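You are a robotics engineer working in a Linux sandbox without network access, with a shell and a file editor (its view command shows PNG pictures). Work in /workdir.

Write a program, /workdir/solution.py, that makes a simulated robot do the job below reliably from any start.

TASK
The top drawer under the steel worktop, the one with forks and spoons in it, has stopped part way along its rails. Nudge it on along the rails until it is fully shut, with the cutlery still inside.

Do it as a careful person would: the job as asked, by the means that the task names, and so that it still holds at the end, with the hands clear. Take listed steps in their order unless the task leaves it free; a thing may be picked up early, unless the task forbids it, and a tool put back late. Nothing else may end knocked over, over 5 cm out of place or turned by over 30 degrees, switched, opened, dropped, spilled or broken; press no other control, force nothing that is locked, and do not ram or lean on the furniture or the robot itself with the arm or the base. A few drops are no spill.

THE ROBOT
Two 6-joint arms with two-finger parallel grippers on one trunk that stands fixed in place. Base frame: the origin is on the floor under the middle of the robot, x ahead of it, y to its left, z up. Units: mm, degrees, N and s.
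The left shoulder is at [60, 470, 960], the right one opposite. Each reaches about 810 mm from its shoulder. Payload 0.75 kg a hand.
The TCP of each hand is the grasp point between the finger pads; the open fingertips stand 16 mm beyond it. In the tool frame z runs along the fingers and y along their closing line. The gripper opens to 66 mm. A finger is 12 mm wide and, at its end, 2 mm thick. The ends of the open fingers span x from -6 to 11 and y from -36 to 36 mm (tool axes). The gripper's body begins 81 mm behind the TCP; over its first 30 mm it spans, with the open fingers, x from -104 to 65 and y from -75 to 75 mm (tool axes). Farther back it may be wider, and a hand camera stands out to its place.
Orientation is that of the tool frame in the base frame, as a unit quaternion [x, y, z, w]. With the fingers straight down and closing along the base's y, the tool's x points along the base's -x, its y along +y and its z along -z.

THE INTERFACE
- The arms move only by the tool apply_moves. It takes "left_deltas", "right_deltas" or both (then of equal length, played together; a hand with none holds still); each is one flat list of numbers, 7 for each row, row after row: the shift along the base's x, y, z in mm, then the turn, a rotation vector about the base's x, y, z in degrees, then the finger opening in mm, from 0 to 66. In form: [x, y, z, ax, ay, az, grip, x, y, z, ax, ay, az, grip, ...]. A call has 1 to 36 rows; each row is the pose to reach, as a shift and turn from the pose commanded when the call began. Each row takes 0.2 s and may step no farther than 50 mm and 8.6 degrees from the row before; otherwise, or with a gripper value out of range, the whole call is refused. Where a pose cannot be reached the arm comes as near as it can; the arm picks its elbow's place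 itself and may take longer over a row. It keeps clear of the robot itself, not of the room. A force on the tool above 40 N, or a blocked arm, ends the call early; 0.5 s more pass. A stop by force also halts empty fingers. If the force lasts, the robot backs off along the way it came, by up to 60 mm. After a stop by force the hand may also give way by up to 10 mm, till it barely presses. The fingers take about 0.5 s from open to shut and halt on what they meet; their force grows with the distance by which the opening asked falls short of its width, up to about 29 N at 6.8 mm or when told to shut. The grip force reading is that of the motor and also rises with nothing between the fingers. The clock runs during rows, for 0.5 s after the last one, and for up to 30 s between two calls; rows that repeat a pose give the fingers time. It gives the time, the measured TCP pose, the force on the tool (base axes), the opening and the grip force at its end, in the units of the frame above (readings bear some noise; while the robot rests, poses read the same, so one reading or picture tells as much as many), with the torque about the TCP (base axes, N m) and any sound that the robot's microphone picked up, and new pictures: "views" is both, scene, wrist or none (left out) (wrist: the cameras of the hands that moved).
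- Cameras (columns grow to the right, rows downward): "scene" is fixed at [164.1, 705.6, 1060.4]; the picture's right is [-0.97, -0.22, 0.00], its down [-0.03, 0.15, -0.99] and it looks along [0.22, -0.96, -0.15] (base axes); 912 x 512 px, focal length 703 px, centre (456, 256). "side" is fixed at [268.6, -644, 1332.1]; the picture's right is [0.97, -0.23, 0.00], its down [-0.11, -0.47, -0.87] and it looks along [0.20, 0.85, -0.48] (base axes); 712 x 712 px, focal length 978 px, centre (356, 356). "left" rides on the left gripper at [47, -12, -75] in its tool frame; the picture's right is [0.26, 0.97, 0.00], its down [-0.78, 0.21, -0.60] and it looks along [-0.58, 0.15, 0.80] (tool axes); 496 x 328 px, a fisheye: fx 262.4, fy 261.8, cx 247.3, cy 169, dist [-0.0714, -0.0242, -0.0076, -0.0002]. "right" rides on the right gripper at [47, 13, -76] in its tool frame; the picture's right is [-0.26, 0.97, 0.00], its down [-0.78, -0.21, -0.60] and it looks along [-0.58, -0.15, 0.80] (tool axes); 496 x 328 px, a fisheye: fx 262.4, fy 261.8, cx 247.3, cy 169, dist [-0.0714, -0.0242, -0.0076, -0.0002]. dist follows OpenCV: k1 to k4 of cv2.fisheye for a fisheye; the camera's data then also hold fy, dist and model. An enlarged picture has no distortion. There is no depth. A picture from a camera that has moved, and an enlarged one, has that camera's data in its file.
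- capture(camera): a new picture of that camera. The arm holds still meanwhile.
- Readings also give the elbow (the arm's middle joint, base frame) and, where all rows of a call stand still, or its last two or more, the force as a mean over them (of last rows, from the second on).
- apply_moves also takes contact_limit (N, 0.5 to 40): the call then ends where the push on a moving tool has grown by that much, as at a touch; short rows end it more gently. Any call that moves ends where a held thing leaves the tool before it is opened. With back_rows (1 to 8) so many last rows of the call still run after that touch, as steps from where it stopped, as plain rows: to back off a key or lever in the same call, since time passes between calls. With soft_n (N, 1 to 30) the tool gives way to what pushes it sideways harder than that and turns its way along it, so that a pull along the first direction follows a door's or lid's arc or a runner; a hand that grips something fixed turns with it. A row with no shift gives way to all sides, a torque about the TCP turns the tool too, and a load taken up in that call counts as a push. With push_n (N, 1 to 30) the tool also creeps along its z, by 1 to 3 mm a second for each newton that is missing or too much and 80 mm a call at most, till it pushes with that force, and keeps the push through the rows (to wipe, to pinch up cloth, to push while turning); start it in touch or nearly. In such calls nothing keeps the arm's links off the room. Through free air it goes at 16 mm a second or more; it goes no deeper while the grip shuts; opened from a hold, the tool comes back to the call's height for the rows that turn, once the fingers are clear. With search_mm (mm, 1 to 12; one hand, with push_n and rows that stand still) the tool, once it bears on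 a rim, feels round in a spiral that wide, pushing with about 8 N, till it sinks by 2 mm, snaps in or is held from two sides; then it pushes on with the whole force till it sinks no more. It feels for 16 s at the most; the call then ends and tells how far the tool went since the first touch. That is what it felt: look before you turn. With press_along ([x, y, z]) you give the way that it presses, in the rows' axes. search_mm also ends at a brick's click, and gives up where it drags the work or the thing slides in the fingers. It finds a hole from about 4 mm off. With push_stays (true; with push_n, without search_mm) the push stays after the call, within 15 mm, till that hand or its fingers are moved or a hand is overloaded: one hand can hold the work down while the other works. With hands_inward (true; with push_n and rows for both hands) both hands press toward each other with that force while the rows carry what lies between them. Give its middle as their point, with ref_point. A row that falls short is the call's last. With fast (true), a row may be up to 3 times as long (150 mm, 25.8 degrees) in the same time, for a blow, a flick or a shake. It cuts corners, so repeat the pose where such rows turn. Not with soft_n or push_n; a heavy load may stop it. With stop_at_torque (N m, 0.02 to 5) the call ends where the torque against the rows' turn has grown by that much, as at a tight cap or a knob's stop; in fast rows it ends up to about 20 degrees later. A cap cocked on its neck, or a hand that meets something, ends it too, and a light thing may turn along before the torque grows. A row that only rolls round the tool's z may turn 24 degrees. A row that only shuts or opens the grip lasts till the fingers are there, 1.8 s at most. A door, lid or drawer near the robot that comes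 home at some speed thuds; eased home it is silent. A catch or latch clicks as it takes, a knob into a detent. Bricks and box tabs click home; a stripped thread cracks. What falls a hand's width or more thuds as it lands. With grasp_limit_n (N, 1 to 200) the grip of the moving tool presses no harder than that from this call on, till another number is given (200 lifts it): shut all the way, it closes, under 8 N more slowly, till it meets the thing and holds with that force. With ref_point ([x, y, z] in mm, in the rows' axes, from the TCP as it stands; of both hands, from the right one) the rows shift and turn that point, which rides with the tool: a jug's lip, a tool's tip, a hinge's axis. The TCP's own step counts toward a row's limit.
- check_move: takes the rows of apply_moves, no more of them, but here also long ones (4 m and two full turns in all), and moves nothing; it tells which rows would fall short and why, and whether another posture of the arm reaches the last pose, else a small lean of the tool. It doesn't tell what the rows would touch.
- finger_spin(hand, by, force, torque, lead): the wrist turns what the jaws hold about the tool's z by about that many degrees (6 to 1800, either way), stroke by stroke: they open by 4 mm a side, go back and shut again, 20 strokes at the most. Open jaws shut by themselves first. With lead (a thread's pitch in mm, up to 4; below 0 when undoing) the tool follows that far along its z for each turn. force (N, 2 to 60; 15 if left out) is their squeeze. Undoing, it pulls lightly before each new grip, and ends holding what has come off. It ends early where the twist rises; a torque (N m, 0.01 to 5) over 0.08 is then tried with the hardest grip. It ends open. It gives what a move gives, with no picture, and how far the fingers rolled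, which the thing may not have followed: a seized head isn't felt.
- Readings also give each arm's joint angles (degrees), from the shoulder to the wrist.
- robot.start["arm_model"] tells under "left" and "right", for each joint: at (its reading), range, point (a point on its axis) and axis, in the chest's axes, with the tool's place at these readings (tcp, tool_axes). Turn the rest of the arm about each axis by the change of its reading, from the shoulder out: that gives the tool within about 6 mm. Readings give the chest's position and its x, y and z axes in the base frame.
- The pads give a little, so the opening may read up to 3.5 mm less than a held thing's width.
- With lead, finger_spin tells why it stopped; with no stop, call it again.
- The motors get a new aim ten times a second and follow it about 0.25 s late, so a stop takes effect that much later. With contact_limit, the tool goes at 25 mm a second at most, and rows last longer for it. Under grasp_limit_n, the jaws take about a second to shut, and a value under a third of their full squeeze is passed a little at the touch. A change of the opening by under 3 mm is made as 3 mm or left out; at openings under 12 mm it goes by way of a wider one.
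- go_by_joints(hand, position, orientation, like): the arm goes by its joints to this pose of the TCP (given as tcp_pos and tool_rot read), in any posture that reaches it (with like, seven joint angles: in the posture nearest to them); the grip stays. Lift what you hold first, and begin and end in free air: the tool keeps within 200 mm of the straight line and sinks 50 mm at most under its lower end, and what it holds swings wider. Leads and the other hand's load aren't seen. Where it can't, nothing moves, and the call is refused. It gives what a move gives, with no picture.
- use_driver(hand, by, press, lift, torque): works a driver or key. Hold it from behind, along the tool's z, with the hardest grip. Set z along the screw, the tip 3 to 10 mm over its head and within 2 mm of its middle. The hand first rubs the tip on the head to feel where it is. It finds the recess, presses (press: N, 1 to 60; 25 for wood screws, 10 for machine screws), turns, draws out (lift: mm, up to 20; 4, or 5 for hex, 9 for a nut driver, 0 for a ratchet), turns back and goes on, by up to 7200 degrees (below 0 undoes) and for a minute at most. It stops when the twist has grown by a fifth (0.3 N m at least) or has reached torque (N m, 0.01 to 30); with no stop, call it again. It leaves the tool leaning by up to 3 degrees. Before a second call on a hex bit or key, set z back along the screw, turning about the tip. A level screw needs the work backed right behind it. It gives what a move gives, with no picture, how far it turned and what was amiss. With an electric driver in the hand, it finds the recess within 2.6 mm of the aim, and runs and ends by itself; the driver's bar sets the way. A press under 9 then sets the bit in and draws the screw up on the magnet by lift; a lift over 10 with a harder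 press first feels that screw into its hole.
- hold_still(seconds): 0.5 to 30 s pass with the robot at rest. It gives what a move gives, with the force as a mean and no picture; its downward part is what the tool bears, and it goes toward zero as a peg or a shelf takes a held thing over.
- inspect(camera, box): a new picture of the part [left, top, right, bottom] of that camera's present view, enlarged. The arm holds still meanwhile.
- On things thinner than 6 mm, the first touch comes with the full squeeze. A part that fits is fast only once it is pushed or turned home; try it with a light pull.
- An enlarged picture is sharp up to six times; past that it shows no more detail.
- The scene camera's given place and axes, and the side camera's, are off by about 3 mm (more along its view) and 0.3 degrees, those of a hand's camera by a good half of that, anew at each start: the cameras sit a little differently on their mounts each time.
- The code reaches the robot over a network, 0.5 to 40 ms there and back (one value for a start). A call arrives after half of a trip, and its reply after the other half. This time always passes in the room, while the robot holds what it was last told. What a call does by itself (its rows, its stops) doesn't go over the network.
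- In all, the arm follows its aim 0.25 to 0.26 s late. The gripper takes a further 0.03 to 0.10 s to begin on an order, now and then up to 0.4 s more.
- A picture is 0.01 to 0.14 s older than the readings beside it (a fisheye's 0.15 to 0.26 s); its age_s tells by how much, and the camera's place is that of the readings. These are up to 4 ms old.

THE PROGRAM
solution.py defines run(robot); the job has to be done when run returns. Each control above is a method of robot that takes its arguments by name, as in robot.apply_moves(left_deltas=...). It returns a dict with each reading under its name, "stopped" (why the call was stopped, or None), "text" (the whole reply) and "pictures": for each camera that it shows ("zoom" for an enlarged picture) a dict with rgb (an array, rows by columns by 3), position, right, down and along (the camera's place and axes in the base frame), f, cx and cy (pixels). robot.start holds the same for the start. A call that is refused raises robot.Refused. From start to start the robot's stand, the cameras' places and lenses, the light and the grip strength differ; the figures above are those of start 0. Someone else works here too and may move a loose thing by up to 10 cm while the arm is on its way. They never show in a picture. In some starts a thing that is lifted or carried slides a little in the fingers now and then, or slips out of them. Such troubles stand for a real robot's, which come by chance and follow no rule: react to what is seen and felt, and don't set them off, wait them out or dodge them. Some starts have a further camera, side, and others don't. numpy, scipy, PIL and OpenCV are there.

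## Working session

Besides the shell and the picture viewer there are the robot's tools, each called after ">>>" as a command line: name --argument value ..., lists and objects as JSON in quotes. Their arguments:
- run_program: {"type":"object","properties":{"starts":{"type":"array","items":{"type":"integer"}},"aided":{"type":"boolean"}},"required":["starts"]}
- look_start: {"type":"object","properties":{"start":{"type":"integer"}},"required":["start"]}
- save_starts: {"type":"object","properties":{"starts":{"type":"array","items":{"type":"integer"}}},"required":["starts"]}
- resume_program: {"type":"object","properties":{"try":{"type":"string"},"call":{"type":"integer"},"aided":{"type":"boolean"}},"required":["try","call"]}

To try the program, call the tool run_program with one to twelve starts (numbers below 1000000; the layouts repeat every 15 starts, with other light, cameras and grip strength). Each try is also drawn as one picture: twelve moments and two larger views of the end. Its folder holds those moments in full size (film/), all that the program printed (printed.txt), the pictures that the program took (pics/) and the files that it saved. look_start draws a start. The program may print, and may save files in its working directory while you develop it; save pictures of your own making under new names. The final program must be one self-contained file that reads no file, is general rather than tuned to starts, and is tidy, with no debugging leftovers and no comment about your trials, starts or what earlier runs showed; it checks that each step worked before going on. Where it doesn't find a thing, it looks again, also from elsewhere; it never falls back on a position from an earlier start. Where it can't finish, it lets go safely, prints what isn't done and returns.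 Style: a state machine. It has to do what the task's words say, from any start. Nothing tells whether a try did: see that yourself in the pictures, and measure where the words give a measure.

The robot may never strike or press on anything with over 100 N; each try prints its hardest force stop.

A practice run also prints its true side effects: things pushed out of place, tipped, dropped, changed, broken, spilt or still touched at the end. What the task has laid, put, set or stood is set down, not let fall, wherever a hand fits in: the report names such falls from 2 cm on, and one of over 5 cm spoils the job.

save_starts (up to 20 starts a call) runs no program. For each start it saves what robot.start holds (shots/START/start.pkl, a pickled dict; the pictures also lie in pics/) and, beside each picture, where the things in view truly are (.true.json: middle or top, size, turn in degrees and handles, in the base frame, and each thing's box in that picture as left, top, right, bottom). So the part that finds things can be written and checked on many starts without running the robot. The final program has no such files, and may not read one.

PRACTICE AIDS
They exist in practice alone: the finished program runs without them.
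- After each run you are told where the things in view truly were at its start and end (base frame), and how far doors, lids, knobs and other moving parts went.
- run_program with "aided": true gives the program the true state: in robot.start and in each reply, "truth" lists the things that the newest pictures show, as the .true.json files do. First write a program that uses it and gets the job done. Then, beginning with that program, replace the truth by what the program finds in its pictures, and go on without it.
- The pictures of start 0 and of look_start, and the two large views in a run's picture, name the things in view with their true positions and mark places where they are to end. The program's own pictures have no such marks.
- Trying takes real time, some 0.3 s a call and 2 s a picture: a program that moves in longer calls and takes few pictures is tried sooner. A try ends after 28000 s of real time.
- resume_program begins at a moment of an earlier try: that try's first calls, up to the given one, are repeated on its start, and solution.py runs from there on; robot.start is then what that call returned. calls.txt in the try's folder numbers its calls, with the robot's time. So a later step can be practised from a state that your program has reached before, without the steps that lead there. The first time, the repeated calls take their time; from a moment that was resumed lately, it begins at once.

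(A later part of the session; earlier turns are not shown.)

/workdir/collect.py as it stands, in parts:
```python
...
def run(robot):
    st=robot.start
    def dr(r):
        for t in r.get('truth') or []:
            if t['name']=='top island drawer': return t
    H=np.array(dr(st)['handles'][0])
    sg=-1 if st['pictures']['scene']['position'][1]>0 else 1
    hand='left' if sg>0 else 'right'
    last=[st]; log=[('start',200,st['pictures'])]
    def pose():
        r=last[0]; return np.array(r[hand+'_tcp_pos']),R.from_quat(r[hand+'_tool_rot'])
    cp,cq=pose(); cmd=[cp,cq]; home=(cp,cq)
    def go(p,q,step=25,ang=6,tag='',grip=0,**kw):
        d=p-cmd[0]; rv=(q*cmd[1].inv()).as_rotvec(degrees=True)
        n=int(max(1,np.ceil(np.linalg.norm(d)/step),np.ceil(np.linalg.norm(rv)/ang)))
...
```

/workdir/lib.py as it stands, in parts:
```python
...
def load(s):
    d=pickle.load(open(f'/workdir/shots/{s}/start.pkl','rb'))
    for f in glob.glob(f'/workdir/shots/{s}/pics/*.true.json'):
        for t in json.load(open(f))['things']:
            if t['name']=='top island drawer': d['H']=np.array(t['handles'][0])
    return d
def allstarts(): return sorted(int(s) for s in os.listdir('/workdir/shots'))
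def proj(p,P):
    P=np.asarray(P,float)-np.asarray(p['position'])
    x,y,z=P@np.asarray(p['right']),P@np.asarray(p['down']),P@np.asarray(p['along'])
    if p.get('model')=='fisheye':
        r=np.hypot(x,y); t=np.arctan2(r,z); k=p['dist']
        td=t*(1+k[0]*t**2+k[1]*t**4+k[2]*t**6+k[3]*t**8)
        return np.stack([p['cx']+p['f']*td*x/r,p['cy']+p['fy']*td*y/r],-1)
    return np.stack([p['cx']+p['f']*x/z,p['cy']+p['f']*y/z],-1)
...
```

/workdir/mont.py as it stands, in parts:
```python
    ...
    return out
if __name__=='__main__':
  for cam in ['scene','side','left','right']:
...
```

View /workdir/v/a.png

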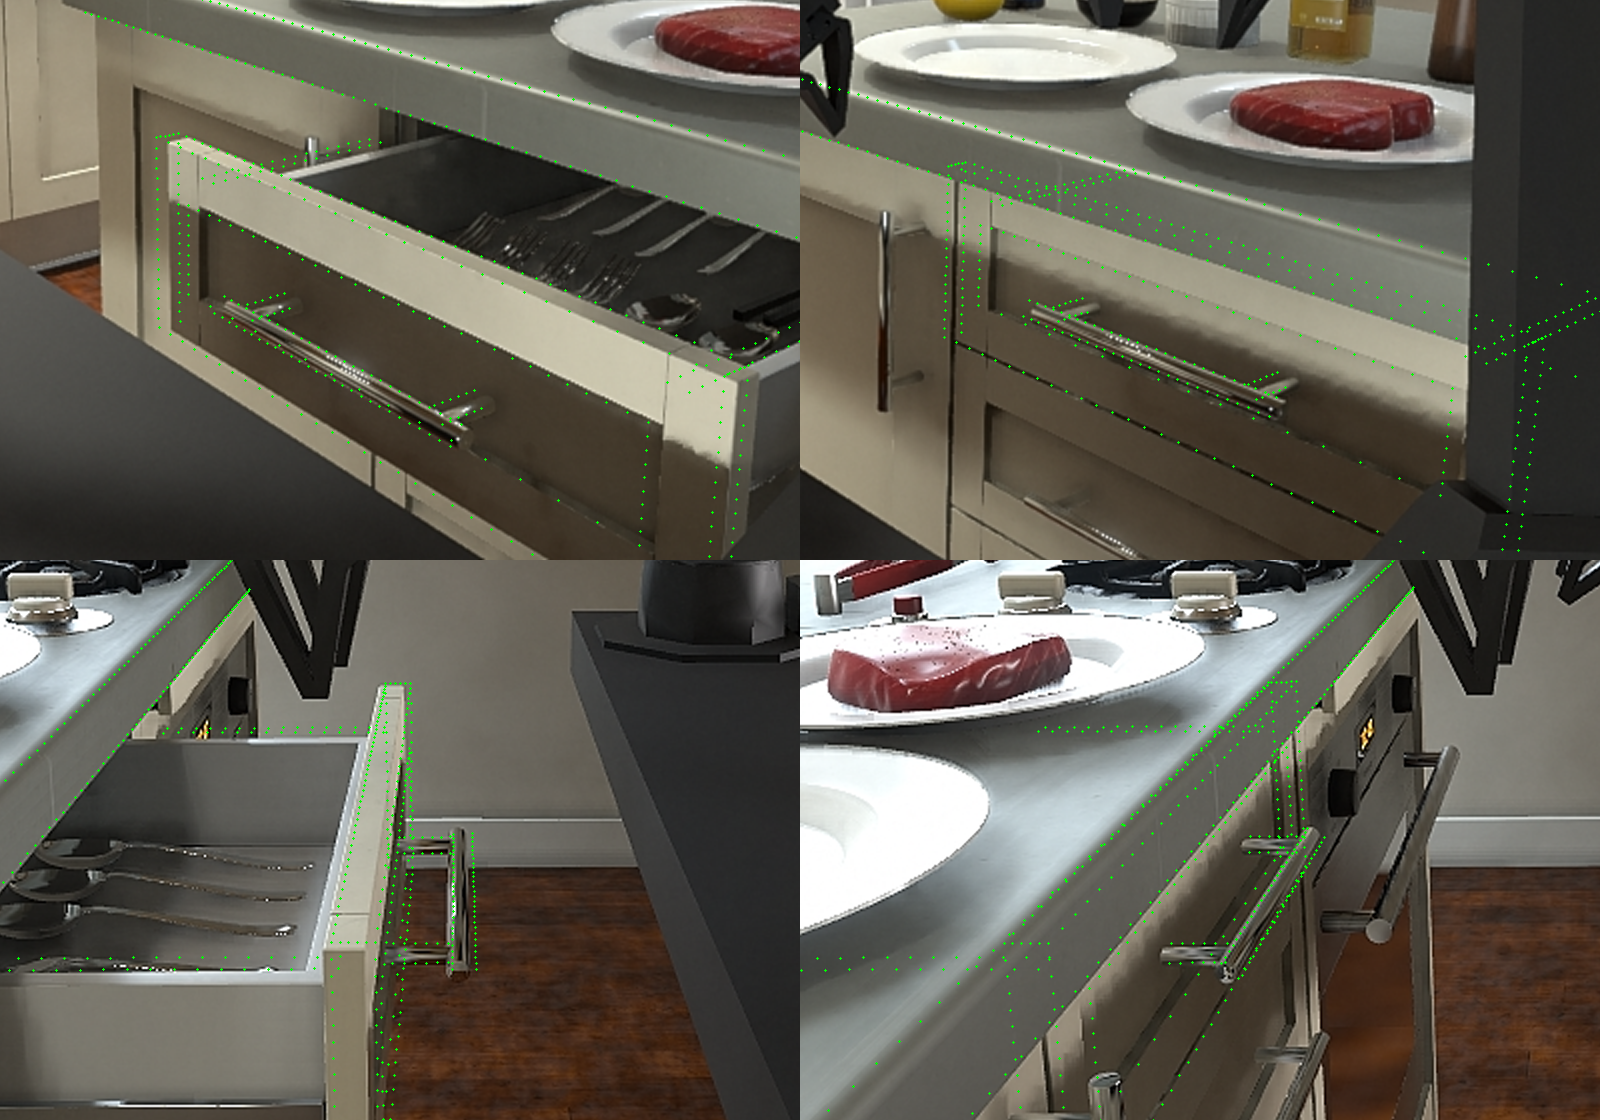

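```bash
cd /workdir; grep -o "{'stopped': None, 'text': '[^']*'" runs/004_start13/printed.txt | cut -c1-400; grep -o "'text': \"[^\"]*\"" runs/004_start13/printed.txt | cut -c1-400
cat > vision.py <<'E'
from dataclasses import dataclass, replace
from enum import Enum, auto

import cv2
import numpy as np
from scipy.ndimage import maximum_filter
from scipy.spatial.transform import Rotation

# ---------------------------------------------------------------------------
# The shape of the furniture (mm). The drawer's frame has its origin in the
# middle of its face, x along the rails into the cabinet, y left and z up.
# ---------------------------------------------------------------------------
FACE_HEIGHT = 792.0             # middle of the face over the floor
HALF_WIDTH = 223.0
HALF_HEIGHT = 70.0
BOARD = 18.0                    # thickness of the front
PANEL_Y = 186.0                 # half size of the panel within the frame
PANEL_Z = 32.0
BAR_X = -37.0                   # the handle: a bar on two posts
BAR_Y = 100.0
BAR_RADIUS = 6.0
POST_Y = 80.0
POST_RADIUS = 5.0
BOX_OUTER_Y = 199.0             # the rim of the box behind the front
BOX_INNER_Y = 185.0
BOX_TOP = 40.0
OVERHANG = 30.0                 # of the worktop over the shut face
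WORKTOP_LOW = 73.0
WORKTOP_HIGH = 117.0
WORKTOP_Y = 600.0
ROBOT_DECK = ((-400, -600, 790), (175, 600, 835))   # the robot's own; base frame


@dataclass
class Outline:
    """Points on the furniture's edges, in the drawer's frame."""
    point: np.ndarray
    tangent: np.ndarray
    radius: np.ndarray          # signed: which flank of a round bar
    fixed: np.ndarray           # part of the cabinet, not of the drawer
    own: np.ndarray             # an edge that no neighbouring front shares

    def __getitem__(self, chosen):
        return Outline(*(column[chosen] for column in vars(self).values()))


def make_outline():
    rows = []

    def edge(a, b, count, radius=0.0, fixed=False, own=False):
        span = np.subtract(b, a)
        for share in (np.arange(count) + 0.5) / count:
            rows.append((a + share * span, span / np.linalg.norm(span), radius, fixed, own))

    w, h = HALF_WIDTH, HALF_HEIGHT
    edge((0, -w, h), (0, w, h), 16)
    edge((BOARD, -w, h), (BOARD, w, h), 24)
    edge((0, -w, -h), (0, w, -h), 16)
    for s in (-1, 1):
        edge((0, s * w, h), (BOARD, s * w, h), 3)
        edge((0, s * w, -h), (0, s * w, h), 10)
        edge((BOARD, s * w, -h), (BOARD, s * w, h), 10)
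        edge((0, -PANEL_Y, s * PANEL_Z), (0, PANEL_Y, s * PANEL_Z), 12, own=True)
        edge((0, s * PANEL_Y, -PANEL_Z), (0, s * PANEL_Y, PANEL_Z), 6, own=True)
        edge((BAR_X, -BAR_Y, 0), (BAR_X, BAR_Y, 0), 18, s * BAR_RADIUS, own=True)
        for radius in (-POST_RADIUS, POST_RADIUS):
            edge((BAR_X + BAR_RADIUS, s * POST_Y, 0), (0, s * POST_Y, 0), 5, radius, own=True)
        for y in (BOX_INNER_Y, BOX_OUTER_Y):
            edge((BOARD, s * y, BOX_TOP), (170, s * y, BOX_TOP), 8)
    for z in (WORKTOP_LOW, WORKTOP_HIGH):
        edge((-OVERHANG, -WORKTOP_Y, z), (-OVERHANG, WORKTOP_Y, z), 50, fixed=True)
    return Outline(*map(np.array, zip(*rows)))


OUTLINE = make_outline()


# ---------------------------------------------------------------------------
# Seeing: the outline is laid over the edges of a picture. A hypothesis holds
# the middle of the face as it would stand when shut, the heading of the
# rails, how far the drawer is open, and the error in the camera's aim.
# ---------------------------------------------------------------------------
PLACE, HEIGHT, HEADING, OPENING, AIM = slice(0, 3), 2, 3, 4, slice(5, 8)
DIRECTIONS = 18                 # edge directions that are told apart
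COARSE, MEDIUM, FINE = 5.0, 2.5, 1.2    # px by which an edge may be missed
MAX_OPENING = 480.0


def turn_about_z(degrees):
    return Rotation.from_rotvec(np.multiply.outer(degrees, [0, 0, 1]), degrees=True)


def hidden(eye, points, low, high):
    """Tells for each point whether a box lies between it and the eye."""
    ray = points - eye
    ray[np.abs(ray) < 1e-9] = 1e-9
    a, b = (np.add(low, 0.5) - eye) / ray, (np.add(high, -0.5) - eye) / ray
    enter, leave = np.minimum(a, b).max(axis=1), np.maximum(a, b).min(axis=1)
    return (enter < leave) & (enter < 1) & (leave > 0)


class View:
    """One picture, with its edges sorted by direction."""

    def __init__(self, picture, on_hand):
        self.picture = picture
        self.eye = np.asarray(picture["position"], float)
        self.axes = np.array([picture[k] for k in ("right", "down", "along")], float)
        self.aim_error = 4.0 if on_hand else 0.3
        self.height, self.width = picture["rgb"].shape[:2]
        layers = self.edge_layers(picture["rgb"])
        self.maps = {
            blur: np.array([np.minimum(2.5 * blur * cv2.GaussianBlur(layer, (0, 0), blur), 1)
                            for layer in layers])
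            for blur in (COARSE, MEDIUM, FINE)}

    @staticmethod
    def edge_layers(rgb):
        shade = np.log(cv2.GaussianBlur(np.asarray(rgb, np.float32), (0, 0), 0.9) + 20)
        gx, gy = cv2.Sobel(shade, -1, 1, 0) / 8, cv2.Sobel(shade, -1, 0, 1) / 8
        xx, yy, xy = (gx * gx).mean(axis=2), (gy * gy).mean(axis=2), (gx * gy).mean(axis=2)
        ridge = cv2.Canny(np.int16(gx * 1e4), np.int16(gy * 1e4), 80, 160, L2gradient=True) > 0
        strength = ridge * (xx + yy) / (xx + yy + 0.025 ** 2)
        normal = 0.5 * np.arctan2(2 * xy, xx - yy)
        return [strength * np.exp(-0.5 * (np.sin(normal - k * np.pi / DIRECTIONS) / 0.2) ** 2)
                for k in range(DIRECTIONS)]

    def pixels(self, rays):
        """Columns and rows of rays that are given in the camera's axes."""
        lens = self.picture
        x, y, z = np.moveaxis(rays, -1, 0)
        if lens.get("model") == "fisheye":
            across = np.hypot(x, y) + 1e-9
            angle = np.arctan2(across, z)
            bent = angle * np.polyval([*lens["dist"][::-1], 1], angle ** 2)
            scale = np.where(angle < 1.05, bent, 100) / across
        else:
            scale = 1 / np.maximum(z, 1e-3)
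        return (lens["cx"] + lens["f"] * x * scale,
                lens["cy"] + lens.get("fy", lens["f"]) * y * scale)

    def evidence(self, guesses, outline, blur):
        """For each guess and point: how well an edge lies there, and if it is in the picture."""
        guesses = np.atleast_2d(guesses)
        heading = turn_about_z(guesses[:, HEADING]).as_matrix()
        offset = np.einsum("ni,nij->nj", guesses[:, PLACE] - self.eye, heading)
        rays = outline.point + offset[:, None]
        rays[..., 0] -= guesses[:, OPENING, None] * ~outline.fixed
        bars = outline.radius != 0
        flank = np.cross(outline.tangent[bars], rays[:, bars])
        rays[:, bars] += flank * (outline.radius[bars] / np.linalg.norm(flank, axis=2))[..., None]
        aim = Rotation.from_rotvec(guesses[:, AIM], degrees=True).as_matrix()
        to_camera = (self.axes @ aim @ heading).transpose(0, 2, 1)
        u, v = self.pixels(rays @ to_camera)
        u_next, v_next = self.pixels((rays + outline.tangent) @ to_camera)
        normal = np.arctan2(u_next - u, v - v_next)
        layer = np.rint(normal * DIRECTIONS / np.pi).astype(int) % DIRECTIONS
        inside = (u >= 1) & (u < self.width - 1) & (v >= 1) & (v < self.height - 1)
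        found = self.maps[blur][layer, (v * inside).astype(int), (u * inside).astype(int)]
        return found * inside, inside

    def visible(self, guess):
        """The part of the outline that neither the furniture nor the robot's deck hides."""
        heading = turn_about_z(guess[HEADING])
        eye = heading.inv().apply(self.eye - guess[PLACE])
        face = -guess[OPENING]
        points = OUTLINE.point + np.outer(~OUTLINE.fixed, [face, 0, 0])
        covered = hidden(self.eye, heading.apply(points) + guess[PLACE], *ROBOT_DECK)
        for box in (((face, -HALF_WIDTH, -HALF_HEIGHT), (face + BOARD, HALF_WIDTH, HALF_HEIGHT)),
                    ((face + BOARD, -BOX_OUTER_Y, -BOX_TOP), (BOARD + 2, BOX_OUTER_Y, BOX_TOP)),
                    ((-OVERHANG, -1e3, WORKTOP_LOW), (1e3, 1e3, WORKTOP_HIGH)),
                    ((BOARD, -1e3, -FACE_HEIGHT), (1e3, 1e3, WORKTOP_LOW))):
            covered |= hidden(eye, points, *box)
        return OUTLINE[~covered]

    def candidates(self, count):
        """The best places of drawer and worktop on a grid over the room ahead of the robot."""
        along, across = np.arange(200, 900, 8.0), np.arange(-400, 401, 16.0)
        headings = np.arange(-30, 31, 2.5)
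        front = OUTLINE[~OUTLINE.fixed & (OUTLINE.point[:, 0] < 100)][::3]
        worktop = OUTLINE[OUTLINE.fixed][::3]
        scores, shut_at = [], []
        for heading in headings:
            grid = np.zeros((len(along), len(across), 8))
            grid[..., 0], grid[..., 1], grid[..., HEIGHT] = along[:, None], across, FACE_HEIGHT
            grid[..., PLACE] = grid[..., PLACE] @ turn_about_z(heading).as_matrix().T
            grid[..., HEADING] = heading
            of_front = self.evidence(grid.reshape(-1, 8), front, COARSE)[0].sum(axis=1)
            of_worktop = self.evidence(grid[:, len(across) // 2], worktop, COARSE)[0].sum(axis=1)
            opening = along - along[:, None]
            behind = np.where((opening >= 0) & (opening <= MAX_OPENING), of_worktop, -1)
            scores.append(of_front.reshape(len(along), -1) + behind.max(axis=1)[:, None])
            shut_at.append(along[behind.argmax(axis=1)])
        scores = np.array(scores)
        peaks = np.argwhere(scores == maximum_filter(scores, size=3))
        for k, i, j in peaks[np.argsort(-scores[tuple(peaks.T)])[:count]]:
            place = turn_about_z(headings[k]).apply([shut_at[k][i], across[j], FACE_HEIGHT])
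            yield np.array([*place, headings[k], shut_at[k][i] - along[i], 0, 0, 0])

    def merit(self, guesses, outline, blur):
        """Edge evidence, less a penalty for an unlikely height or camera error."""
        guesses = np.atleast_2d(guesses)
        unlikely = (((guesses[:, HEIGHT] - FACE_HEIGHT) / 5) ** 2
                    + ((guesses[:, AIM] / self.aim_error) ** 2).sum(axis=1)
                    + np.minimum(guesses[:, OPENING] + 3, 0) ** 2)
        return self.evidence(guesses, outline, blur)[0].sum(axis=1) - unlikely

    def refine(self, guess):
        """Moves a guess to the best fit nearby, by the cross-entropy method."""
        random = np.random.default_rng(0)
        spread = np.diag(np.square([6, 12, 4, 1.2, 6] + [0.5 * self.aim_error] * 3))
        for blur in (COARSE, MEDIUM, FINE):
            outline = self.visible(guess)
            for _ in range(8):
                steps = random.multivariate_normal(np.zeros(8), spread, 120)
                best = steps[np.argsort(-self.merit(guess + steps, outline, blur))[:16]]
                guess = guess + best.mean(axis=0)
                spread = 0.5 * spread + 0.5 * best.T @ best / len(best)
        return guess

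    def support(self, guess, outline):
        """The share of these points that lie on an edge; few points in view count for little."""
        found, inside = self.evidence(guess, outline, FINE)
        return found.sum() / max(inside.sum(), 0.4 * len(outline.point), 30)

    def find(self):
        """The hypothesis that fits this picture best, with the support of drawer and worktop."""
        fits = [self.refine(guess) for guess in self.candidates(8)]
        fit = max(fits, key=lambda f: self.merit(f, self.visible(f), FINE)[0])
        seen = self.visible(fit)
        return fit, self.support(fit, seen[~seen.fixed]), self.support(fit, seen[seen.fixed])

    def follow(self, fit):
        """Measures the opening anew, where the cabinet's place in this view is known."""
        guesses = np.tile(fit, (int(MAX_OPENING) + 10, 1))
        guesses[:, OPENING] = np.arange(-10, MAX_OPENING)
        scores = []
        for guess in guesses:
            seen = self.visible(guess)
            scores.append(self.support(guess, seen[seen.own]))
        return guesses[np.argmax(scores)], np.array(scores)
E
cat > t1.py <<'E'
import os; os.environ['OMP_NUM_THREADS']='1'; os.environ['OPENBLAS_NUM_THREADS']='1'
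from lib import *
import vision as V, sys, time
from multiprocessing import Pool
cv2.setNumThreads(1)
np.set_printoptions(suppress=True,precision=1,linewidth=200)
def job(a):
    s,c=a; d=load(s); t=time.time()
    if c not in d['pictures']: return None
    f,q1,q2=V.View(d['pictures'][c],c in('left','right')).find()
    e=f-np.array([d['H'][0]+237,d['H'][1],792,0,200,0,0,0])
    return s,c,f,e,q1,q2,time.time()-t
if __name__=='__main__':
    cams=sys.argv[1].split(',')
    with Pool(2) as P: R=[r for r in P.map(job,[(s,c) for c in cams for s in allstarts()]) if r]
    pickle.dump(R,open('fits_%s.pkl'%cams[0],'wb'))
    for c in cams:
        r=[x for x in R if x[1]==c]; E=np.array([x[3] for x in r]); lim=12 if c in('scene','side') else 25
        good=(abs(E[:,[0,1,4]])<lim).all(1)
        print(c,good.sum(),len(r),'mean',E[good].mean(0),'sd',E[good].std(0),'max',abs(E[good]).max(0),'t',np.mean([x[6] for x in r]))
        Q=np.array([x[4:6] for x in r])[good]; print('  q',(np.percentile(Q,[0,10,50,100],axis=0).T*100))
        for x,g in zip(r,good):
            if not g: print('   BAD',x[0],x[3],round(x[4],2),round(x[5],2))
E
time python3 t1.py scene,side
```

```text
{'stopped': None, 'text': 'every row is in reach'
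{'stopped': None, 'text': 'right hand would fall short: row 2 (row 2: the arm is stretched; short by 744.0 mm and 0.0 degrees; no clear posture reaches the last pose from here)'
scene 37 40 mean [ 0.   1.3 -2.   0.1 -2.6 -0.  -0.  -0. ] sd [4.5 5.3 2.5 0.2 1.8 0.2 0.1 0. ] max [10.1 10.8  7.7  0.6  6.4  0.4  0.3  0.1] t 1.3978853404521943
  q [[48.5 53.1 59.4 69.7]
 [47.1 60.  71.1 91.1]]
   BAD 0 [  8.3 -12.6  -4.6  -0.4   0.5  -0.1   0.   -0. ] 0.59 0.85
   BAD 100 [-168.2    4.2   -0.2    0.3 -169.8   -0.     0.1    0. ] 0.71 0.59
   BAD 3003 [ -2.3 -12.4  -1.6  -0.   -0.6   0.1  -0.   -0. ] 0.58 0.64
side 14 40 mean [-2.9 -0.8  0.6  0.  -4.5  0.  -0.1 -0. ] sd [5.  4.9 2.7 0.2 1.6 0.1 0.1 0.1] max [11.1 10.9  6.2  0.4  6.7  0.3  0.3  0.1] t 1.4051666140556336
  q [[41.1 43.1 46.7 60. ]
 [27.4 31.8 40.3 75.1]]
   BAD 1 [-190.5   -0.7   -0.8   -0.1 -190.6   -0.    -0.1    0. ] 0.81 0.3
   BAD 2 [-189.1   -0.8    3.9   -0.  -183.     0.1   -0.2    0.1] 0.64 0.4
   BAD 3 [-196.5    0.1    1.5   -0.1 -196.2    0.    -0.1    0.1] 0.7 0.3
   BAD 4 [-200.4    0.     1.2    0.  -195.7    0.    -0.3   -0. ] 0.67 0.39
   BAD 5 [-151.4    0.2    0.8    0.1 -152.9   -0.1   -0.    -0. ] 0.7 0.32
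   BAD 6 [14.3  0.   2.7  0.1 14.9  0.1  0.  -0.1] 0.51 0.42
   BAD 10 [-197.     5.2   -1.6    0.4 -194.2   -0.1   -0.2   -0. ] 0.63 0.46
   BAD 11 [-186.9    1.1    2.3   -0.4 -182.5   -0.    -0.4    0.2] 0.78 0.62
   BAD 12 [-206.6   -0.2   -3.3    0.1 -203.8    0.1   -0.3    0. ] 0.68 0.45
   BAD 14 [-187.4    1.8   -1.3   -0.2 -183.9    0.    -0.     0.1] 0.68 0.34
   BAD 16 [-183.2    1.3    1.6    0.2 -180.5   -0.1   -0.2    0. ] 0.66 0.48
   BAD 17 [-188.     0.1   -1.8    0.2 -182.1    0.    -0.2   -0.1] 0.7 0.49
   BAD 1001 [-171.     5.4    1.3    0.3 -170.4   -0.2    0.    -0.2] 0.65 0.5
   BAD 2002 [-196.3    2.8    0.1    0.  -193.1   -0.1   -0.1   -0. ] 0.83 0.32
   BAD 3003 [-184.7   -2.2   -0.1   -0.1 -183.9   -0.2    0.1    0.1] 0.54 0.34
   BAD 4004 [-195.7    1.    -1.     0.3 -198.9    0.     0.1   -0.1] 0.66 0.43
   BAD 6006 [-191.8    4.1    1.8   -0.1 -191.2   -0.    -0.2   -0. ] 0.7 0.25
   BAD 7007 [-165.1    1.4    1.4   -0.2 -166.6   -0.1   -0.1    0.1] 0.63 0.38
   BAD 9009 [-184.5    2.4   -0.3    0.1 -183.6    0.    -0.1    0. ] 0.68 0.47
   BAD 10010 [-203.6    1.4   -1.1   -0.1 -199.6    0.    -0.3    0. ] 0.7 0.52
   BAD 20011 [-180.6   -0.3    0.7   -0.  -181.1   -0.2    0.    -0.1] 0.68 0.32
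   BAD 30012 [-198.8   -0.3   -1.7   -0.  -197.7   -0.1   -0.2    0. ] 0.64 0.46
   BAD 40013 [-200.1   -3.9    0.9    0.1 -193.9    0.    -0.2    0. ] 0.67 0.37
   BAD 50014 [-199.7    0.2    0.2    0.4 -199.1    0.1   -0.1   -0.1] 0.68 0.4
   BAD 234567 [-197.2    0.3   -0.5   -0.2 -196.    -0.    -0.1    0. ] 0.81 0.47
   BAD 987654 [-181.8    3.3   -1.     0.  -182.    -0.    -0.1   -0.1] 0.67 0.35
real	0m56.756s
user	1m35.212s
sys	0m15.283s
```

```bash
cd /workdir; python3 - <<'E'
s=open('vision.py').read()
a=s.index('    def find(self):')
s=s[:a]+'''    def fitness(self, guess, blur=FINE):
        return self.merit(guess, self.visible(guess), blur)[0]

    def place_cabinet(self, guess):
        """Keeps the drawer where it is and slides the cabinet to where it fits best."""
        shift = np.zeros(8)
        shift[PLACE], shift[OPENING] = turn_about_z(guess[HEADING]).apply([1, 0, 0]), 1
        return max((guess + (opening - guess[OPENING]) * shift
                    for opening in np.arange(0, MAX_OPENING, 4.0)),
                   key=lambda moved: self.fitness(moved, MEDIUM))

    def find(self):
        """The hypothesis that fits this picture best, with the support of drawer and worktop."""
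        fits = [self.refine(self.place_cabinet(guess)) for guess in self.candidates(8)]
        fits.sort(key=self.fitness)
        fit = max(fits + [self.refine(self.place_cabinet(f)) for f in fits[-3:]], key=self.fitness)
        seen = self.visible(fit)
        return fit, self.support(fit, seen[~seen.fixed]), self.support(fit, seen[seen.fixed])

'''+s[s.index('    def follow(self'):]
open('vision.py','w').write(s)
E
python3 t1.py scene,side
cat > cal.py <<'E'
import os; os.environ['OMP_NUM_THREADS']='1'; os.environ['OPENBLAS_NUM_THREADS']='1'
from lib import *
import vision as V, sys
from multiprocessing import Pool
cv2.setNumThreads(1)
np.set_printoptions(suppress=True,precision=1,linewidth=200)
names='HALF_WIDTH HALF_HEIGHT BOARD PANEL_Y PANEL_Z BAR_X BAR_RADIUS POST_Y POST_RADIUS BOX_OUTER_Y BOX_INNER_Y BOX_TOP OVERHANG WORKTOP_LOW WORKTOP_HIGH'.split()
ds=np.arange(-8,8.1,1)
def job(r):
    s,c,f=r[:3]; v=V.View(load(s)['pictures'][c],False); out=[]
    for n in names:
        o=getattr(V,n); row=[]
        for d in ds:
            setattr(V,n,o+d); V.OUTLINE=V.make_outline(); row.append(v.fitness(f))
        setattr(V,n,o); out.append(row)
    return out
R=[r for r in pickle.load(open('fits_scene.pkl','rb')) if abs(r[3][4])<15]
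with Pool(2) as P: A=np.array(P.map(job,R))
M=A.mean(0)
for n,m in zip(names,M): print(n.ljust(13),getattr(V,n),ds[m.argmax()],m-m[8])
E
python3 cal.py
```

```text
scene 38 40 mean [-0.   1.2 -1.9  0.1 -2.6 -0.  -0.  -0. ] sd [4.3 5.4 2.4 0.2 1.7 0.2 0.1 0.1] max [ 9.3 10.5  7.1  0.6  6.4  0.4  0.3  0.2] t 1.776879471540451
  q [[49.3 53.4 59.9 70.2]
 [47.2 59.1 70.4 92.1]]
   BAD 0 [  8.5 -12.6  -4.5  -0.4   0.6  -0.1   0.   -0. ] 0.59 0.85
   BAD 3003 [ -1.3 -13.7  -3.   -0.   -0.    0.   -0.   -0.1] 0.58 0.64
side 40 40 mean [-3.1 -0.3  0.9  0.  -4.5  0.   0.   0. ] sd [3.3 3.2 2.  0.2 1.2 0.1 0.1 0.1] max [10.9 11.2  6.1  0.4  8.4  0.4  0.3  0.1] t 1.8364986538887025
  q [[41.4 45.3 54.2 65.4]
 [25.  27.5 39.3 75.1]]
HALF_WIDTH    223.0 0.0 [-12.6 -12.3 -11.8 -11.4 -10.4  -8.5  -5.8  -2.3   0.   -2.   -5.2  -8.1  -9.8 -10.8 -11.6 -12.2 -12.8]
HALF_HEIGHT   70.0 0.0 [-28.9 -27.7 -25.7 -22.9 -18.6 -12.9  -6.2  -1.5   0.   -3.6  -9.6 -15.3 -19.9 -23.3 -25.8 -27.5 -28.6]
BOARD         18.0 0.0 [-17.1 -16.8 -16.2 -15.4 -13.6 -10.6  -6.3  -1.9   0.   -2.2  -6.4 -10.2 -13.  -14.9 -15.8 -16.3 -16.6]
PANEL_Y       186.0 1.0 [-2.9 -3.  -2.9 -2.9 -2.5 -2.2 -1.7 -0.9  0.   0.  -0.2 -1.2 -2.2 -2.9 -3.3 -3.6 -3.9]
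PANEL_Z       32.0 1.0 [ -8.6  -7.9  -7.1  -6.3  -5.5  -4.5  -3.3  -1.7   0.    0.4  -0.2  -2.1  -4.4  -6.7  -8.7 -10.1 -11.3]
BAR_X         -37.0 -1.0 [-12.4 -11.1  -9.5  -9.5  -9.9  -7.9  -2.6   1.1   0.   -5.4  -9.1 -10.3 -10.3  -9.8  -8.7  -8.8 -10.6]
BAR_RADIUS    6.0 -1.0 [ -2.6  -0.2   1.2   0.2  -1.8  -2.4  -0.2   1.7   0.   -6.7 -13.2 -17.8 -20.  -20.7 -20.8 -20.8 -20.7]
POST_Y        80.0 0.0 [-6.2 -6.9 -7.1 -7.  -6.4 -5.4 -3.6 -1.3  0.  -1.1 -3.  -4.7 -5.8 -6.5 -6.7 -6.6 -5.9]
POST_RADIUS   5.0 -1.0 [ -1.4  -3.6  -4.8  -5.1  -4.8  -3.6  -1.4   0.7   0.   -3.9  -7.5  -9.3  -9.8 -10.  -10.  -10.  -10. ]
BOX_OUTER_Y   199.0 -6.0 [ 1.1  2.   2.1  1.5  0.9  0.8  0.8  0.5  0.  -0.6 -1.2 -1.6 -1.8 -2.1 -2.2 -2.2 -2.3]
BOX_INNER_Y   185.0 -5.0 [-0.1  0.5  1.3  1.8  1.5  0.8  0.4  0.2  0.  -0.5 -0.9 -1.1 -1.  -0.5  0.4  1.3  1.4]
BOX_TOP       40.0 1.0 [-3.2 -2.6 -2.1 -2.1 -2.  -1.9 -1.7 -1.1  0.   0.  -0.9 -1.9 -2.6 -2.9 -2.9 -3.2 -3.6]
OVERHANG      30.0 0.0 [-29.3 -26.  -23.  -20.6 -18.  -14.4  -8.9  -3.3   0.   -3.   -7.9 -13.  -18.  -23.2 -27.6 -30.3 -31.9]
WORKTOP_LOW   73.0 0.0 [-18.7 -18.2 -17.3 -15.8 -13.3  -9.9  -5.2  -1.6   0.   -2.6  -6.9 -11.2 -14.6 -16.9 -18.3 -19.1 -19.6]
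WORKTOP_HIGH  117.0 0.0 [-13.2 -11.5 -10.   -9.5  -9.7  -9.3  -6.8  -2.9   0.   -1.   -3.8  -6.7  -9.2 -10.9 -11.9 -12.4 -12.5]
```

```bash
cd /workdir; free -g | head -2; cat > cal2.py <<'E'
import os; os.environ['OMP_NUM_THREADS']='1'; os.environ['OPENBLAS_NUM_THREADS']='1'
from lib import *
import vision as V, sys
np.set_printoptions(suppress=True,precision=1,linewidth=200)
names='HALF_WIDTH HALF_HEIGHT BOARD PANEL_Y PANEL_Z BAR_X BAR_RADIUS POST_Y POST_RADIUS BOX_OUTER_Y BOX_INNER_Y BOX_TOP OVERHANG WORKTOP_LOW WORKTOP_HIGH'.split()
V.BOX_OUTER_Y=193;V.BOX_INNER_Y=180;V.BOX_TOP=41;V.OVERHANG=33;V.OUTLINE=V.make_outline()
def mk(p):
    v=V.View(p,False); v.maps={V.FINE:v.maps[V.FINE].astype(np.float16)}; return v
G=[]
for s,c,f,*_ in pickle.load(open('fits_scene.pkl','rb')):
    d=load(s); vs=[(mk(d['pictures'][c]),200)]
    fn=f'runs/004_start{s}/log.pkl'
    if os.path.exists(fn):
        log=pickle.load(open(fn,'rb'))[1]
        vs+=[(mk(log[i][2][c]),log[i][1]) for i in(2,4)]
    f=f.copy(); f[0]+=200-f[4]; f[4]=200
    G.append([vs,f,np.array([d['H'][0]+237,d['H'][1],792,0,200,0,0,0])])
def sc(g,F):
    t=0
    for v,o in g[0]:
        F=np.atleast_2d(F).copy(); F[:,4]=o; f=g[1].copy(); f[4]=o
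        t=t+v.merit(F,v.visible(f),V.FINE)
    return t-(((F[:,:2]-g[2][:2])/6)**2).sum(1)
rng=np.random.default_rng(0)
for it in range(8):
    for g in G:
        S=np.diag(np.square([2,3,2,.2,0,.1,.1,.1]))
        for _ in range(10):
            st=rng.multivariate_normal(np.zeros(8),S,100); b=st[np.argsort(-sc(g,g[1]+st))[:14]]
            g[1]=g[1]+b.mean(0); S=.5*S+.5*b.T@b/14
    for n in names:
        o=getattr(V,n); ds=[-2,-1,-.5,0,.5,1,2]; r=[]
        for d in ds:
            setattr(V,n,o+d); V.OUTLINE=V.make_outline(); r.append(np.mean([sc(g,g[1])[0] for g in G]))
        setattr(V,n,o+ds[np.argmax(r)]); V.OUTLINE=V.make_outline()
    print(round(max(r),1),[getattr(V,n) for n in names],np.mean([g[1]-g[2] for g in G],0),flush=True)
print(names)
E
time python3 cal2.py
```

```text
               total        used        free      shared  buff/cache   available
Mem:               3           0           3           0           0           3
226.2 [223.0, 70.0, 18.0, 187.0, 33.0, -37.5, 5.5, 80.0, 4.5, 193, 180.5, 40.5, 33, 72.5, 117.0] [ 2.  -0.2 -1.   0.   0.   0.   0.  -0. ]
229.5 [223.0, 69.5, 18.0, 187.0, 33.5, -37.5, 5.5, 80.0, 4.5, 193, 180.5, 40.0, 33, 72.5, 117.0] [ 1.9 -0.1 -1.2 -0.   0.  -0.   0.   0. ]
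230.1 [223.5, 69.5, 18.0, 187.0, 33.5, -37.5, 5.0, 80.0, 4.5, 193, 180.5, 39.5, 33, 72.5, 117.0] [ 1.9 -0.  -1.   0.   0.  -0.   0.  -0. ]
231.1 [223.5, 69.5, 18.0, 187.0, 33.5, -37.5, 5.0, 80.0, 4.5, 193, 180.5, 39.5, 33, 72.5, 117.0] [ 1.9  0.  -1.2  0.   0.  -0.   0.  -0. ]
231.3 [223.5, 69.5, 18.0, 187.0, 33.5, -37.5, 5.0, 80.0, 4.5, 193, 180.5, 39.5, 33, 72.5, 117.0] [ 2.  -0.1 -1.2 -0.   0.  -0.   0.  -0. ]
231.2 [223.5, 69.5, 18.0, 187.5, 33.5, -37.5, 5.0, 80.0, 4.5, 193, 180.5, 39.5, 33, 72.5, 117.0] [ 1.8 -0.  -1.3 -0.  -0.  -0.   0.  -0. ]
231.3 [223.5, 69.5, 18.0, 187.5, 33.5, -37.5, 5.0, 80.0, 4.5, 193, 180.5, 39.5, 33, 72.5, 117.0] [ 1.9 -0.1 -1.2 -0.  -0.  -0.   0.   0. ]
231.5 [223.5, 69.5, 18.0, 187.5, 33.5, -37.5, 5.0, 80.0, 4.5, 193, 180.5, 39.5, 33, 72.5, 117.0] [ 2.  -0.1 -1.3 -0.  -0.   0.   0.   0. ]
['HALF_WIDTH', 'HALF_HEIGHT', 'BOARD', 'PANEL_Y', 'PANEL_Z', 'BAR_X', 'BAR_RADIUS', 'POST_Y', 'POST_RADIUS', 'BOX_OUTER_Y', 'BOX_INNER_Y', 'BOX_TOP', 'OVERHANG', 'WORKTOP_LOW', 'WORKTOP_HIGH']
real	1m29.328s
user	1m25.783s
sys	0m4.064s
```

```bash
cd /workdir; python3 - <<'E'
import re
s=open('vision.py').read()
for n,v in zip(['HALF_WIDTH', 'HALF_HEIGHT', 'BOARD', 'PANEL_Y', 'PANEL_Z', 'BAR_X', 'BAR_RADIUS', 'POST_Y', 'POST_RADIUS', 'BOX_OUTER_Y', 'BOX_INNER_Y', 'BOX_TOP', 'OVERHANG', 'WORKTOP_LOW', 'WORKTOP_HIGH'],[223.5, 69.5, 18.0, 187.5, 33.5, -37.5, 5.0, 80.0, 4.5, 193.0, 180.5, 39.5, 33.0, 72.5, 117.0]):
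    s=re.sub(rf'^{n} = [-\d.]+',f'{n} = {v}',s,flags=re.M)
open('vision.py','w').write(s)
E
python3 t1.py scene,side | cut -c1-200
cat > t2.py <<'E'
import os; os.environ['OMP_NUM_THREADS']='1'; os.environ['OPENBLAS_NUM_THREADS']='1'
from lib import *
import vision as V, sys, time
from multiprocessing import Pool
cv2.setNumThreads(1)
np.set_printoptions(suppress=True,precision=0,linewidth=200)
def job(fn):
    H,log=pickle.load(open(fn,'rb')); out=fn.split('/')[1]+'\n'
    for c in('scene','side'):
        f,_,_=V.View(log[0][2][c],False).find(); out+='  '+c
        for tag,now,P in log[1:]:
            g,sc=V.View(P[c],False).follow(f); i=sc.argmax(); s2=sc.copy(); s2[max(0,i-5):i+6]=0
            out+=' | %.0f: %+.0f q%.2f/%.2f'%(now,g[4]-now,sc[i],s2.max())
        out+='\n'
    out+='  wrist'
    for tag,now,P in log[1:]:
        c='left' if 'left' in P else 'right'
        f,q1,q2=V.View(P[c],True).find(); e=f-np.array([H[0]+238,H[1],792,0,now,0,0,0])
        out+=' | %s %.2f %.2f'%(e[[0,1,3,4]],q1,q2)
    return out
with Pool(2) as P:
    for o in P.map(job,sorted(glob.glob('runs/004_*/log.pkl'))): print(o)
E
python3 t2.py
```

```text
scene 38 40 mean [ 3.   0.2 -1.  -0.   0.6 -0.   0.   0. ] sd [4.2 4.5 1.9 0.2 1.4 0.1 0.1 0. ] max [11.6  9.8  6.9  0.4  3.   0.3  0.2  0.1] t 1.7210612952709199
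  q [[54.7 58.6 65.1 77.5]
 [48.2 59.1 71.9 93.1]]
   BAD 11 [ 1.8 12.7  4.6  0.1 -2.9  0.2  0.  -0. ] 0.65 0.73
   BAD 987654 [12.5  0.2 -6.  -0.3  3.5 -0.1  0.2  0. ] 0.79 0.66
side 40 40 mean [ 1.2  0.3 -0.3  0.  -1.1  0.   0.1 -0. ] sd [2.4 2.  1.6 0.2 0.7 0.1 0.1 0. ] max [8.7 4.3 3.8 0.4 3.3 0.1 0.3 0.1] t 1.8451922416687012
  q [[43.7 51.  58.9 77.9]
 [25.2 26.1 39.8 72.8]]
004_start0
  scene | 200: +3 q0.55/0.36 | 29: +1 q0.59/0.37 | 0: -1 q0.63/0.45 | -0: -1 q0.63/0.44
  side | 200: +168 q0.48/0.44 | 29: -1 q0.60/0.48 | 0: -2 q0.70/0.47 | -0: -2 q0.69/0.47
  wrist | [ 350. -425.    0.  279.] 0.35 0.21 | [  52. -447.    3.  121.] 0.34 0.47 | [476.   5.   0. 472.] 0.46 0.24 | [  50. -429.    0.  148.] 0.37 0.45
004_start11
  scene | 200: -3 q0.65/0.39 | 43: -1 q0.50/0.44 | 29: -1 q0.51/0.39 | -0: -1 q0.47/0.36
  side | 200: +0 q0.72/0.47 | 43: -1 q0.65/0.49 | 29: -1 q0.63/0.46 | -0: -2 q0.60/0.48
  wrist | [ 375. -400.    3.  289.] 0.33 0.20 | [ 366. -402.    5.  418.] 0.33 0.19 | [ 379. -425.    3.  457.] 0.33 0.21 | [ -31. -427.    3.   46.] 0.40 0.44
004_start13
  scene | 200: -1 q0.59/0.41 | 41: +0 q0.52/0.43 | 28: +1 q0.56/0.40 | -0: +1 q0.71/0.58
  side | 200: -1 q0.54/0.46 | 41: -2 q0.58/0.41 | 28: -1 q0.56/0.39 | -0: -2 q0.61/0.44
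  wrist | [   4. -493.   -1.  -57.] 0.32 0.43 | [ -12. -409.    1.   74.] 0.36 0.51 | [ -27. -396.   -7.   86.] 0.35 0.51 | [ -26. -363.   -6.  111.] 0.40 0.53
004_start14
  scene | 200: +2 q0.63/0.34 | 32: +1 q0.70/0.40 | 19: +1 q0.67/0.40 | -0: +1 q0.73/0.47
  side | 200: -1 q0.66/0.50 | 32: -1 q0.38/0.31 | 19: -1 q0.39/0.32 | -0: -1 q0.42/0.33
  wrist | [654. 253.  19. 196.] 0.21 0.23 | [454.  39.   3. 446.] 0.44 0.17 | [461.  38.   3. 455.] 0.38 0.18 | [ 5.  4.  1. -0.] 0.68 0.37
004_start15
  scene | 200: +1 q0.59/0.42 | 30: -2 q0.54/0.45 | 18: -2 q0.58/0.43 | -0: -3 q0.55/0.44
  side | 200: -1 q0.62/0.39 | 30: -1 q0.66/0.40 | 18: -2 q0.62/0.45 | -0: -2 q0.67/0.51
  wrist | [  14. -408.    1.  -72.] 0.34 0.36 | [  12. -391.    4.   89.] 0.33 0.44 | [  28. -431.    2.  124.] 0.31 0.44 | [495. -10.  -1. 497.] 0.43 0.22
004_start2
  scene | 200: +2 q0.62/0.39 | 30: +0 q0.63/0.35 | 16: +1 q0.63/0.34 | -0: +1 q0.62/0.38
  side | 200: +0 q0.52/0.35 | 30: -0 q0.39/0.34 | 16: -1 q0.39/0.33 | -0: -1 q0.42/0.34
  wrist | [802. 278.  21. 287.] 0.23 0.36 | [ 6.  6.  2. -2.] 0.52 0.37 | [ 54.  80.   2. 122.] 0.29 0.41 | [10. 10.  3. -1.] 0.57 0.33
004_start3
  scene | 200: -3 q0.69/0.44 | 34: -4 q0.58/0.44 | 20: -2 q0.60/0.39 | -0: -3 q0.56/0.44
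  side | 200: -1 q0.48/0.46 | 34: -2 q0.75/0.47 | 20: -2 q0.71/0.52 | -0: -1 q0.74/0.51
  wrist | [ 191. -229.    5.  166.] 0.35 0.24 | [  45. -429.    5.  100.] 0.36 0.20 | [ -24. -438.    5.   27.] 0.38 0.34 | [  61. -411.    4.  143.] 0.37 0.25
004_start4
  scene | 200: +1 q0.69/0.38 | 30: -2 q0.56/0.39 | 0: -1 q0.59/0.42 | -0: -2 q0.59/0.39
  side | 200: +0 q0.62/0.42 | 30: -1 q0.55/0.44 | 0: -1 q0.48/0.43 | -0: -1 q0.49/0.44
  wrist | [781. 212.  13. 276.] 0.20 0.30 | [419. -16.  -2. 416.] 0.38 0.16 | [456.  15.   1. 452.] 0.39 0.17 | [474. -28.  -3. 478.] 0.39 0.15
004_start456789
  scene | 200: +2 q0.60/0.46 | 27: +1 q0.56/0.37 | 0: +1 q0.65/0.42 | -0: +1 q0.65/0.43
  side | 200: -1 q0.56/0.42 | 27: -2 q0.63/0.46 | 0: -2 q0.62/0.46 | -0: -2 q0.60/0.44
  wrist | [ 165. -365.   -1.   74.] 0.31 0.22 | [  53. -394.    7.  117.] 0.32 0.29 | [  52. -397.    7.  143.] 0.31 0.33 | [  65. -420.    2.  159.] 0.34 0.30
004_start6
  scene | 200: +1 q0.59/0.36 | 39: -1 q0.61/0.37 | 26: -1 q0.63/0.41 | -0: -2 q0.62/0.47
  side | 200: +203 q0.80/0.59 | 39: +364 q0.85/0.61 | 26: +377 q0.81/0.63 | -0: +403 q0.79/0.71
  wrist | [  31. -394.   -4.  -11.] 0.33 0.29 | [  70. -378.   -6.  178.] 0.34 0.35 | [  67. -362.   -5.  187.] 0.34 0.36 | [  51. -363.   -6.  198.] 0.34 0.38
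004_start7
  scene | 200: +1 q0.57/0.39 | 22: +1 q0.58/0.40 | 0: +1 q0.55/0.45 | -0: +1 q0.57/0.45
  side | 200: +1 q0.76/0.41 | 22: -0 q0.72/0.45 | 0: -1 q0.72/0.63 | -0: -1 q0.72/0.63
  wrist | [372. 162.  14. -81.] 0.27 0.16 | [448.  63.   5. 450.] 0.42 0.17 | [-2. 10.  2. -0.] 0.66 0.50 | [-3.  7.  2. -0.] 0.68 0.51
004_start9
  scene | 200: +0 q0.78/0.42 | 31: -2 q0.57/0.39 | 17: -2 q0.60/0.43 | -0: -1 q0.55/0.42
  side | 200: -2 q0.47/0.42 | 31: -2 q0.65/0.55 | 17: -2 q0.63/0.42 | -0: -2 q0.65/0.45
  wrist | [1002.  311.   37.  182.] 0.30 0.20 | [461.  38.   3. 452.] 0.43 0.17 | [475.  29.   2. 463.] 0.40 0.16 | [458.  27.   3. 452.] 0.45 0.19
```

```bash
cd /workdir; python3 t1.py left,right | grep -v BAD; python3 - <<'E'
from lib import *
import vision as V
R=pickle.load(open('fits_left.pkl','rb'))
o=[]
for s,c,f,e,q1,q2,t in R:
    p=load(s)[c+'_tcp_pos']; o.append((p[0],p[2],int((abs(e[[0,1,4]])<25).all()),round(q1,2),round(q2,2)))
print(' '.join('%d/%d:%d(%.2f,%.2f)'%x for x in sorted(o)))
ims=[]
for s,i in[(0,1),(0,4),(9,1),(9,4),(13,1),(13,4)]:
    H,log=pickle.load(open(f'runs/004_start{s}/log.pkl','rb')); P=log[i][2]; p=P.get('left') or P['right']
    v=V.View(p,True); f=np.array([H[0]+238,H[1],792,0,log[i][1],0,0,0]); O=v.visible(f)
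    im=p['rgb'].copy()
    for u,w in proj(p,O.point+f[:3]-np.outer(~O.fixed,[f[4],0,0])): cv2.circle(im,(int(u),int(w)),1,(0,255,0),-1)
    ims.append(im)
cv2.imwrite('v/a.png',np.vstack([np.hstack(ims[::2]),np.hstack(ims[1::2])])[:,:,::-1])
E
```

```text
left 25 40 mean [ 3.2  1.4  0.6  0.8 -0.8 -0.2  0.3 -0.1] sd [ 7.7 10.1  2.9  2.1  2.5  1.8  2.2  0.8] max [20.6 22.6  6.4  5.1  9.3  4.4  4.6  1.6] t 2.2303027331829073
  q [[39.6 49.9 58.4 69.2]
 [19.1 22.4 30.7 43.4]]
right 24 40 mean [-1.1  2.   0.9  0.3 -2.  -0.5  0.5 -0.1] sd [ 6.8 10.7  2.9  2.1  1.6  1.8  2.   0.6] max [13.2 20.3  6.9  4.1  5.1  4.2  4.5  1.5] t 2.270988428592682
  q [[39.3 49.9 57.1 64.8]
 [23.1 23.5 30.5 47. ]]
265/1076:1(0.52,0.42) 267/1066:1(0.49,0.40) 268/1064:1(0.61,0.38) 270/1066:1(0.65,0.28) 271/1072:1(0.62,0.34) 271/1065:1(0.64,0.25) 274/1066:1(0.59,0.26) 275/1057:1(0.50,0.41) 277/1058:1(0.57,0.43) 278/1055:1(0.55,0.43) 278/1066:1(0.63,0.31) 278/1049:1(0.63,0.39) 280/1078:1(0.52,0.31) 306/1063:1(0.52,0.31) 308/1064:1(0.56,0.36) 309/1076:1(0.54,0.23) 311/1073:1(0.58,0.32) 316/1036:0(0.25,0.14) 317/1025:1(0.55,0.24) 319/1025:0(0.57,0.30) 319/1022:0(0.44,0.26) 320/1034:1(0.55,0.30) 321/1062:1(0.64,0.37) 322/1049:1(0.50,0.25) 322/1040:1(0.51,0.34) 323/1043:1(0.62,0.22) 324/1047:1(0.65,0.30) 325/1005:0(0.32,0.18) 325/1015:0(0.53,0.23) 325/1051:1(0.53,0.26) 326/1009:0(0.51,0.20) 327/1022:1(0.64,0.42) 327/1042:1(0.51,0.23) 327/1053:1(0.39,0.26) 328/990:1(0.57,0.39) 329/1020:0(0.25,0.15) 329/996:1(0.58,0.35) 330/1058:0(0.58,0.21) 330/1032:0(0.40,0.19) 330/1041:1(0.64,0.30) 330/1024:1(0.60,0.30) 331/1013:1(0.58,0.32) 331/1037:1(0.48,0.23) 332/1036:1(0.50,0.20) 333/983:0(0.48,0.28) 334/1021:1(0.57,0.19) 335/1005:1(0.62,0.42) 335/1010:1(0.58,0.23) 335/1039:1(0.50,0.28) 336/1036:0(0.35,0.30) 340/996:1(0.65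,0.43) 340/1031:0(0.48,0.21) 343/1010:0(0.28,0.24) 344/981:1(0.59,0.47) 345/1001:0(0.52,0.21) 348/983:0(0.22,0.23) 349/1051:1(0.60,0.30) 350/1061:1(0.67,0.30) 351/1077:1(0.69,0.31) 354/1010:1(0.66,0.35) 356/1061:1(0.57,0.23) 362/1060:0(0.36,0.23) 364/1037:0(0.27,0.42) 366/991:0(0.66,0.31) 366/1002:0(0.37,0.18) 366/1029:0(0.38,0.22) 370/1034:0(0.25,0.20) 371/1022:0(0.33,0.17) 373/1016:0(0.39,0.19) 374/989:0(0.37,0.16) 374/1065:0(0.30,0.12) 374/1004:0(0.35,0.24) 375/981:0(0.22,0.14) 376/989:0(0.24,0.25) 380/1001:1(0.63,0.34) 382/978:1(0.58,0.27) 386/975:0(0.25,0.20) 387/979:0(0.29,0.26) 394/976:0(0.23,0.19) 396/1003:1(0.40,0.25)
```

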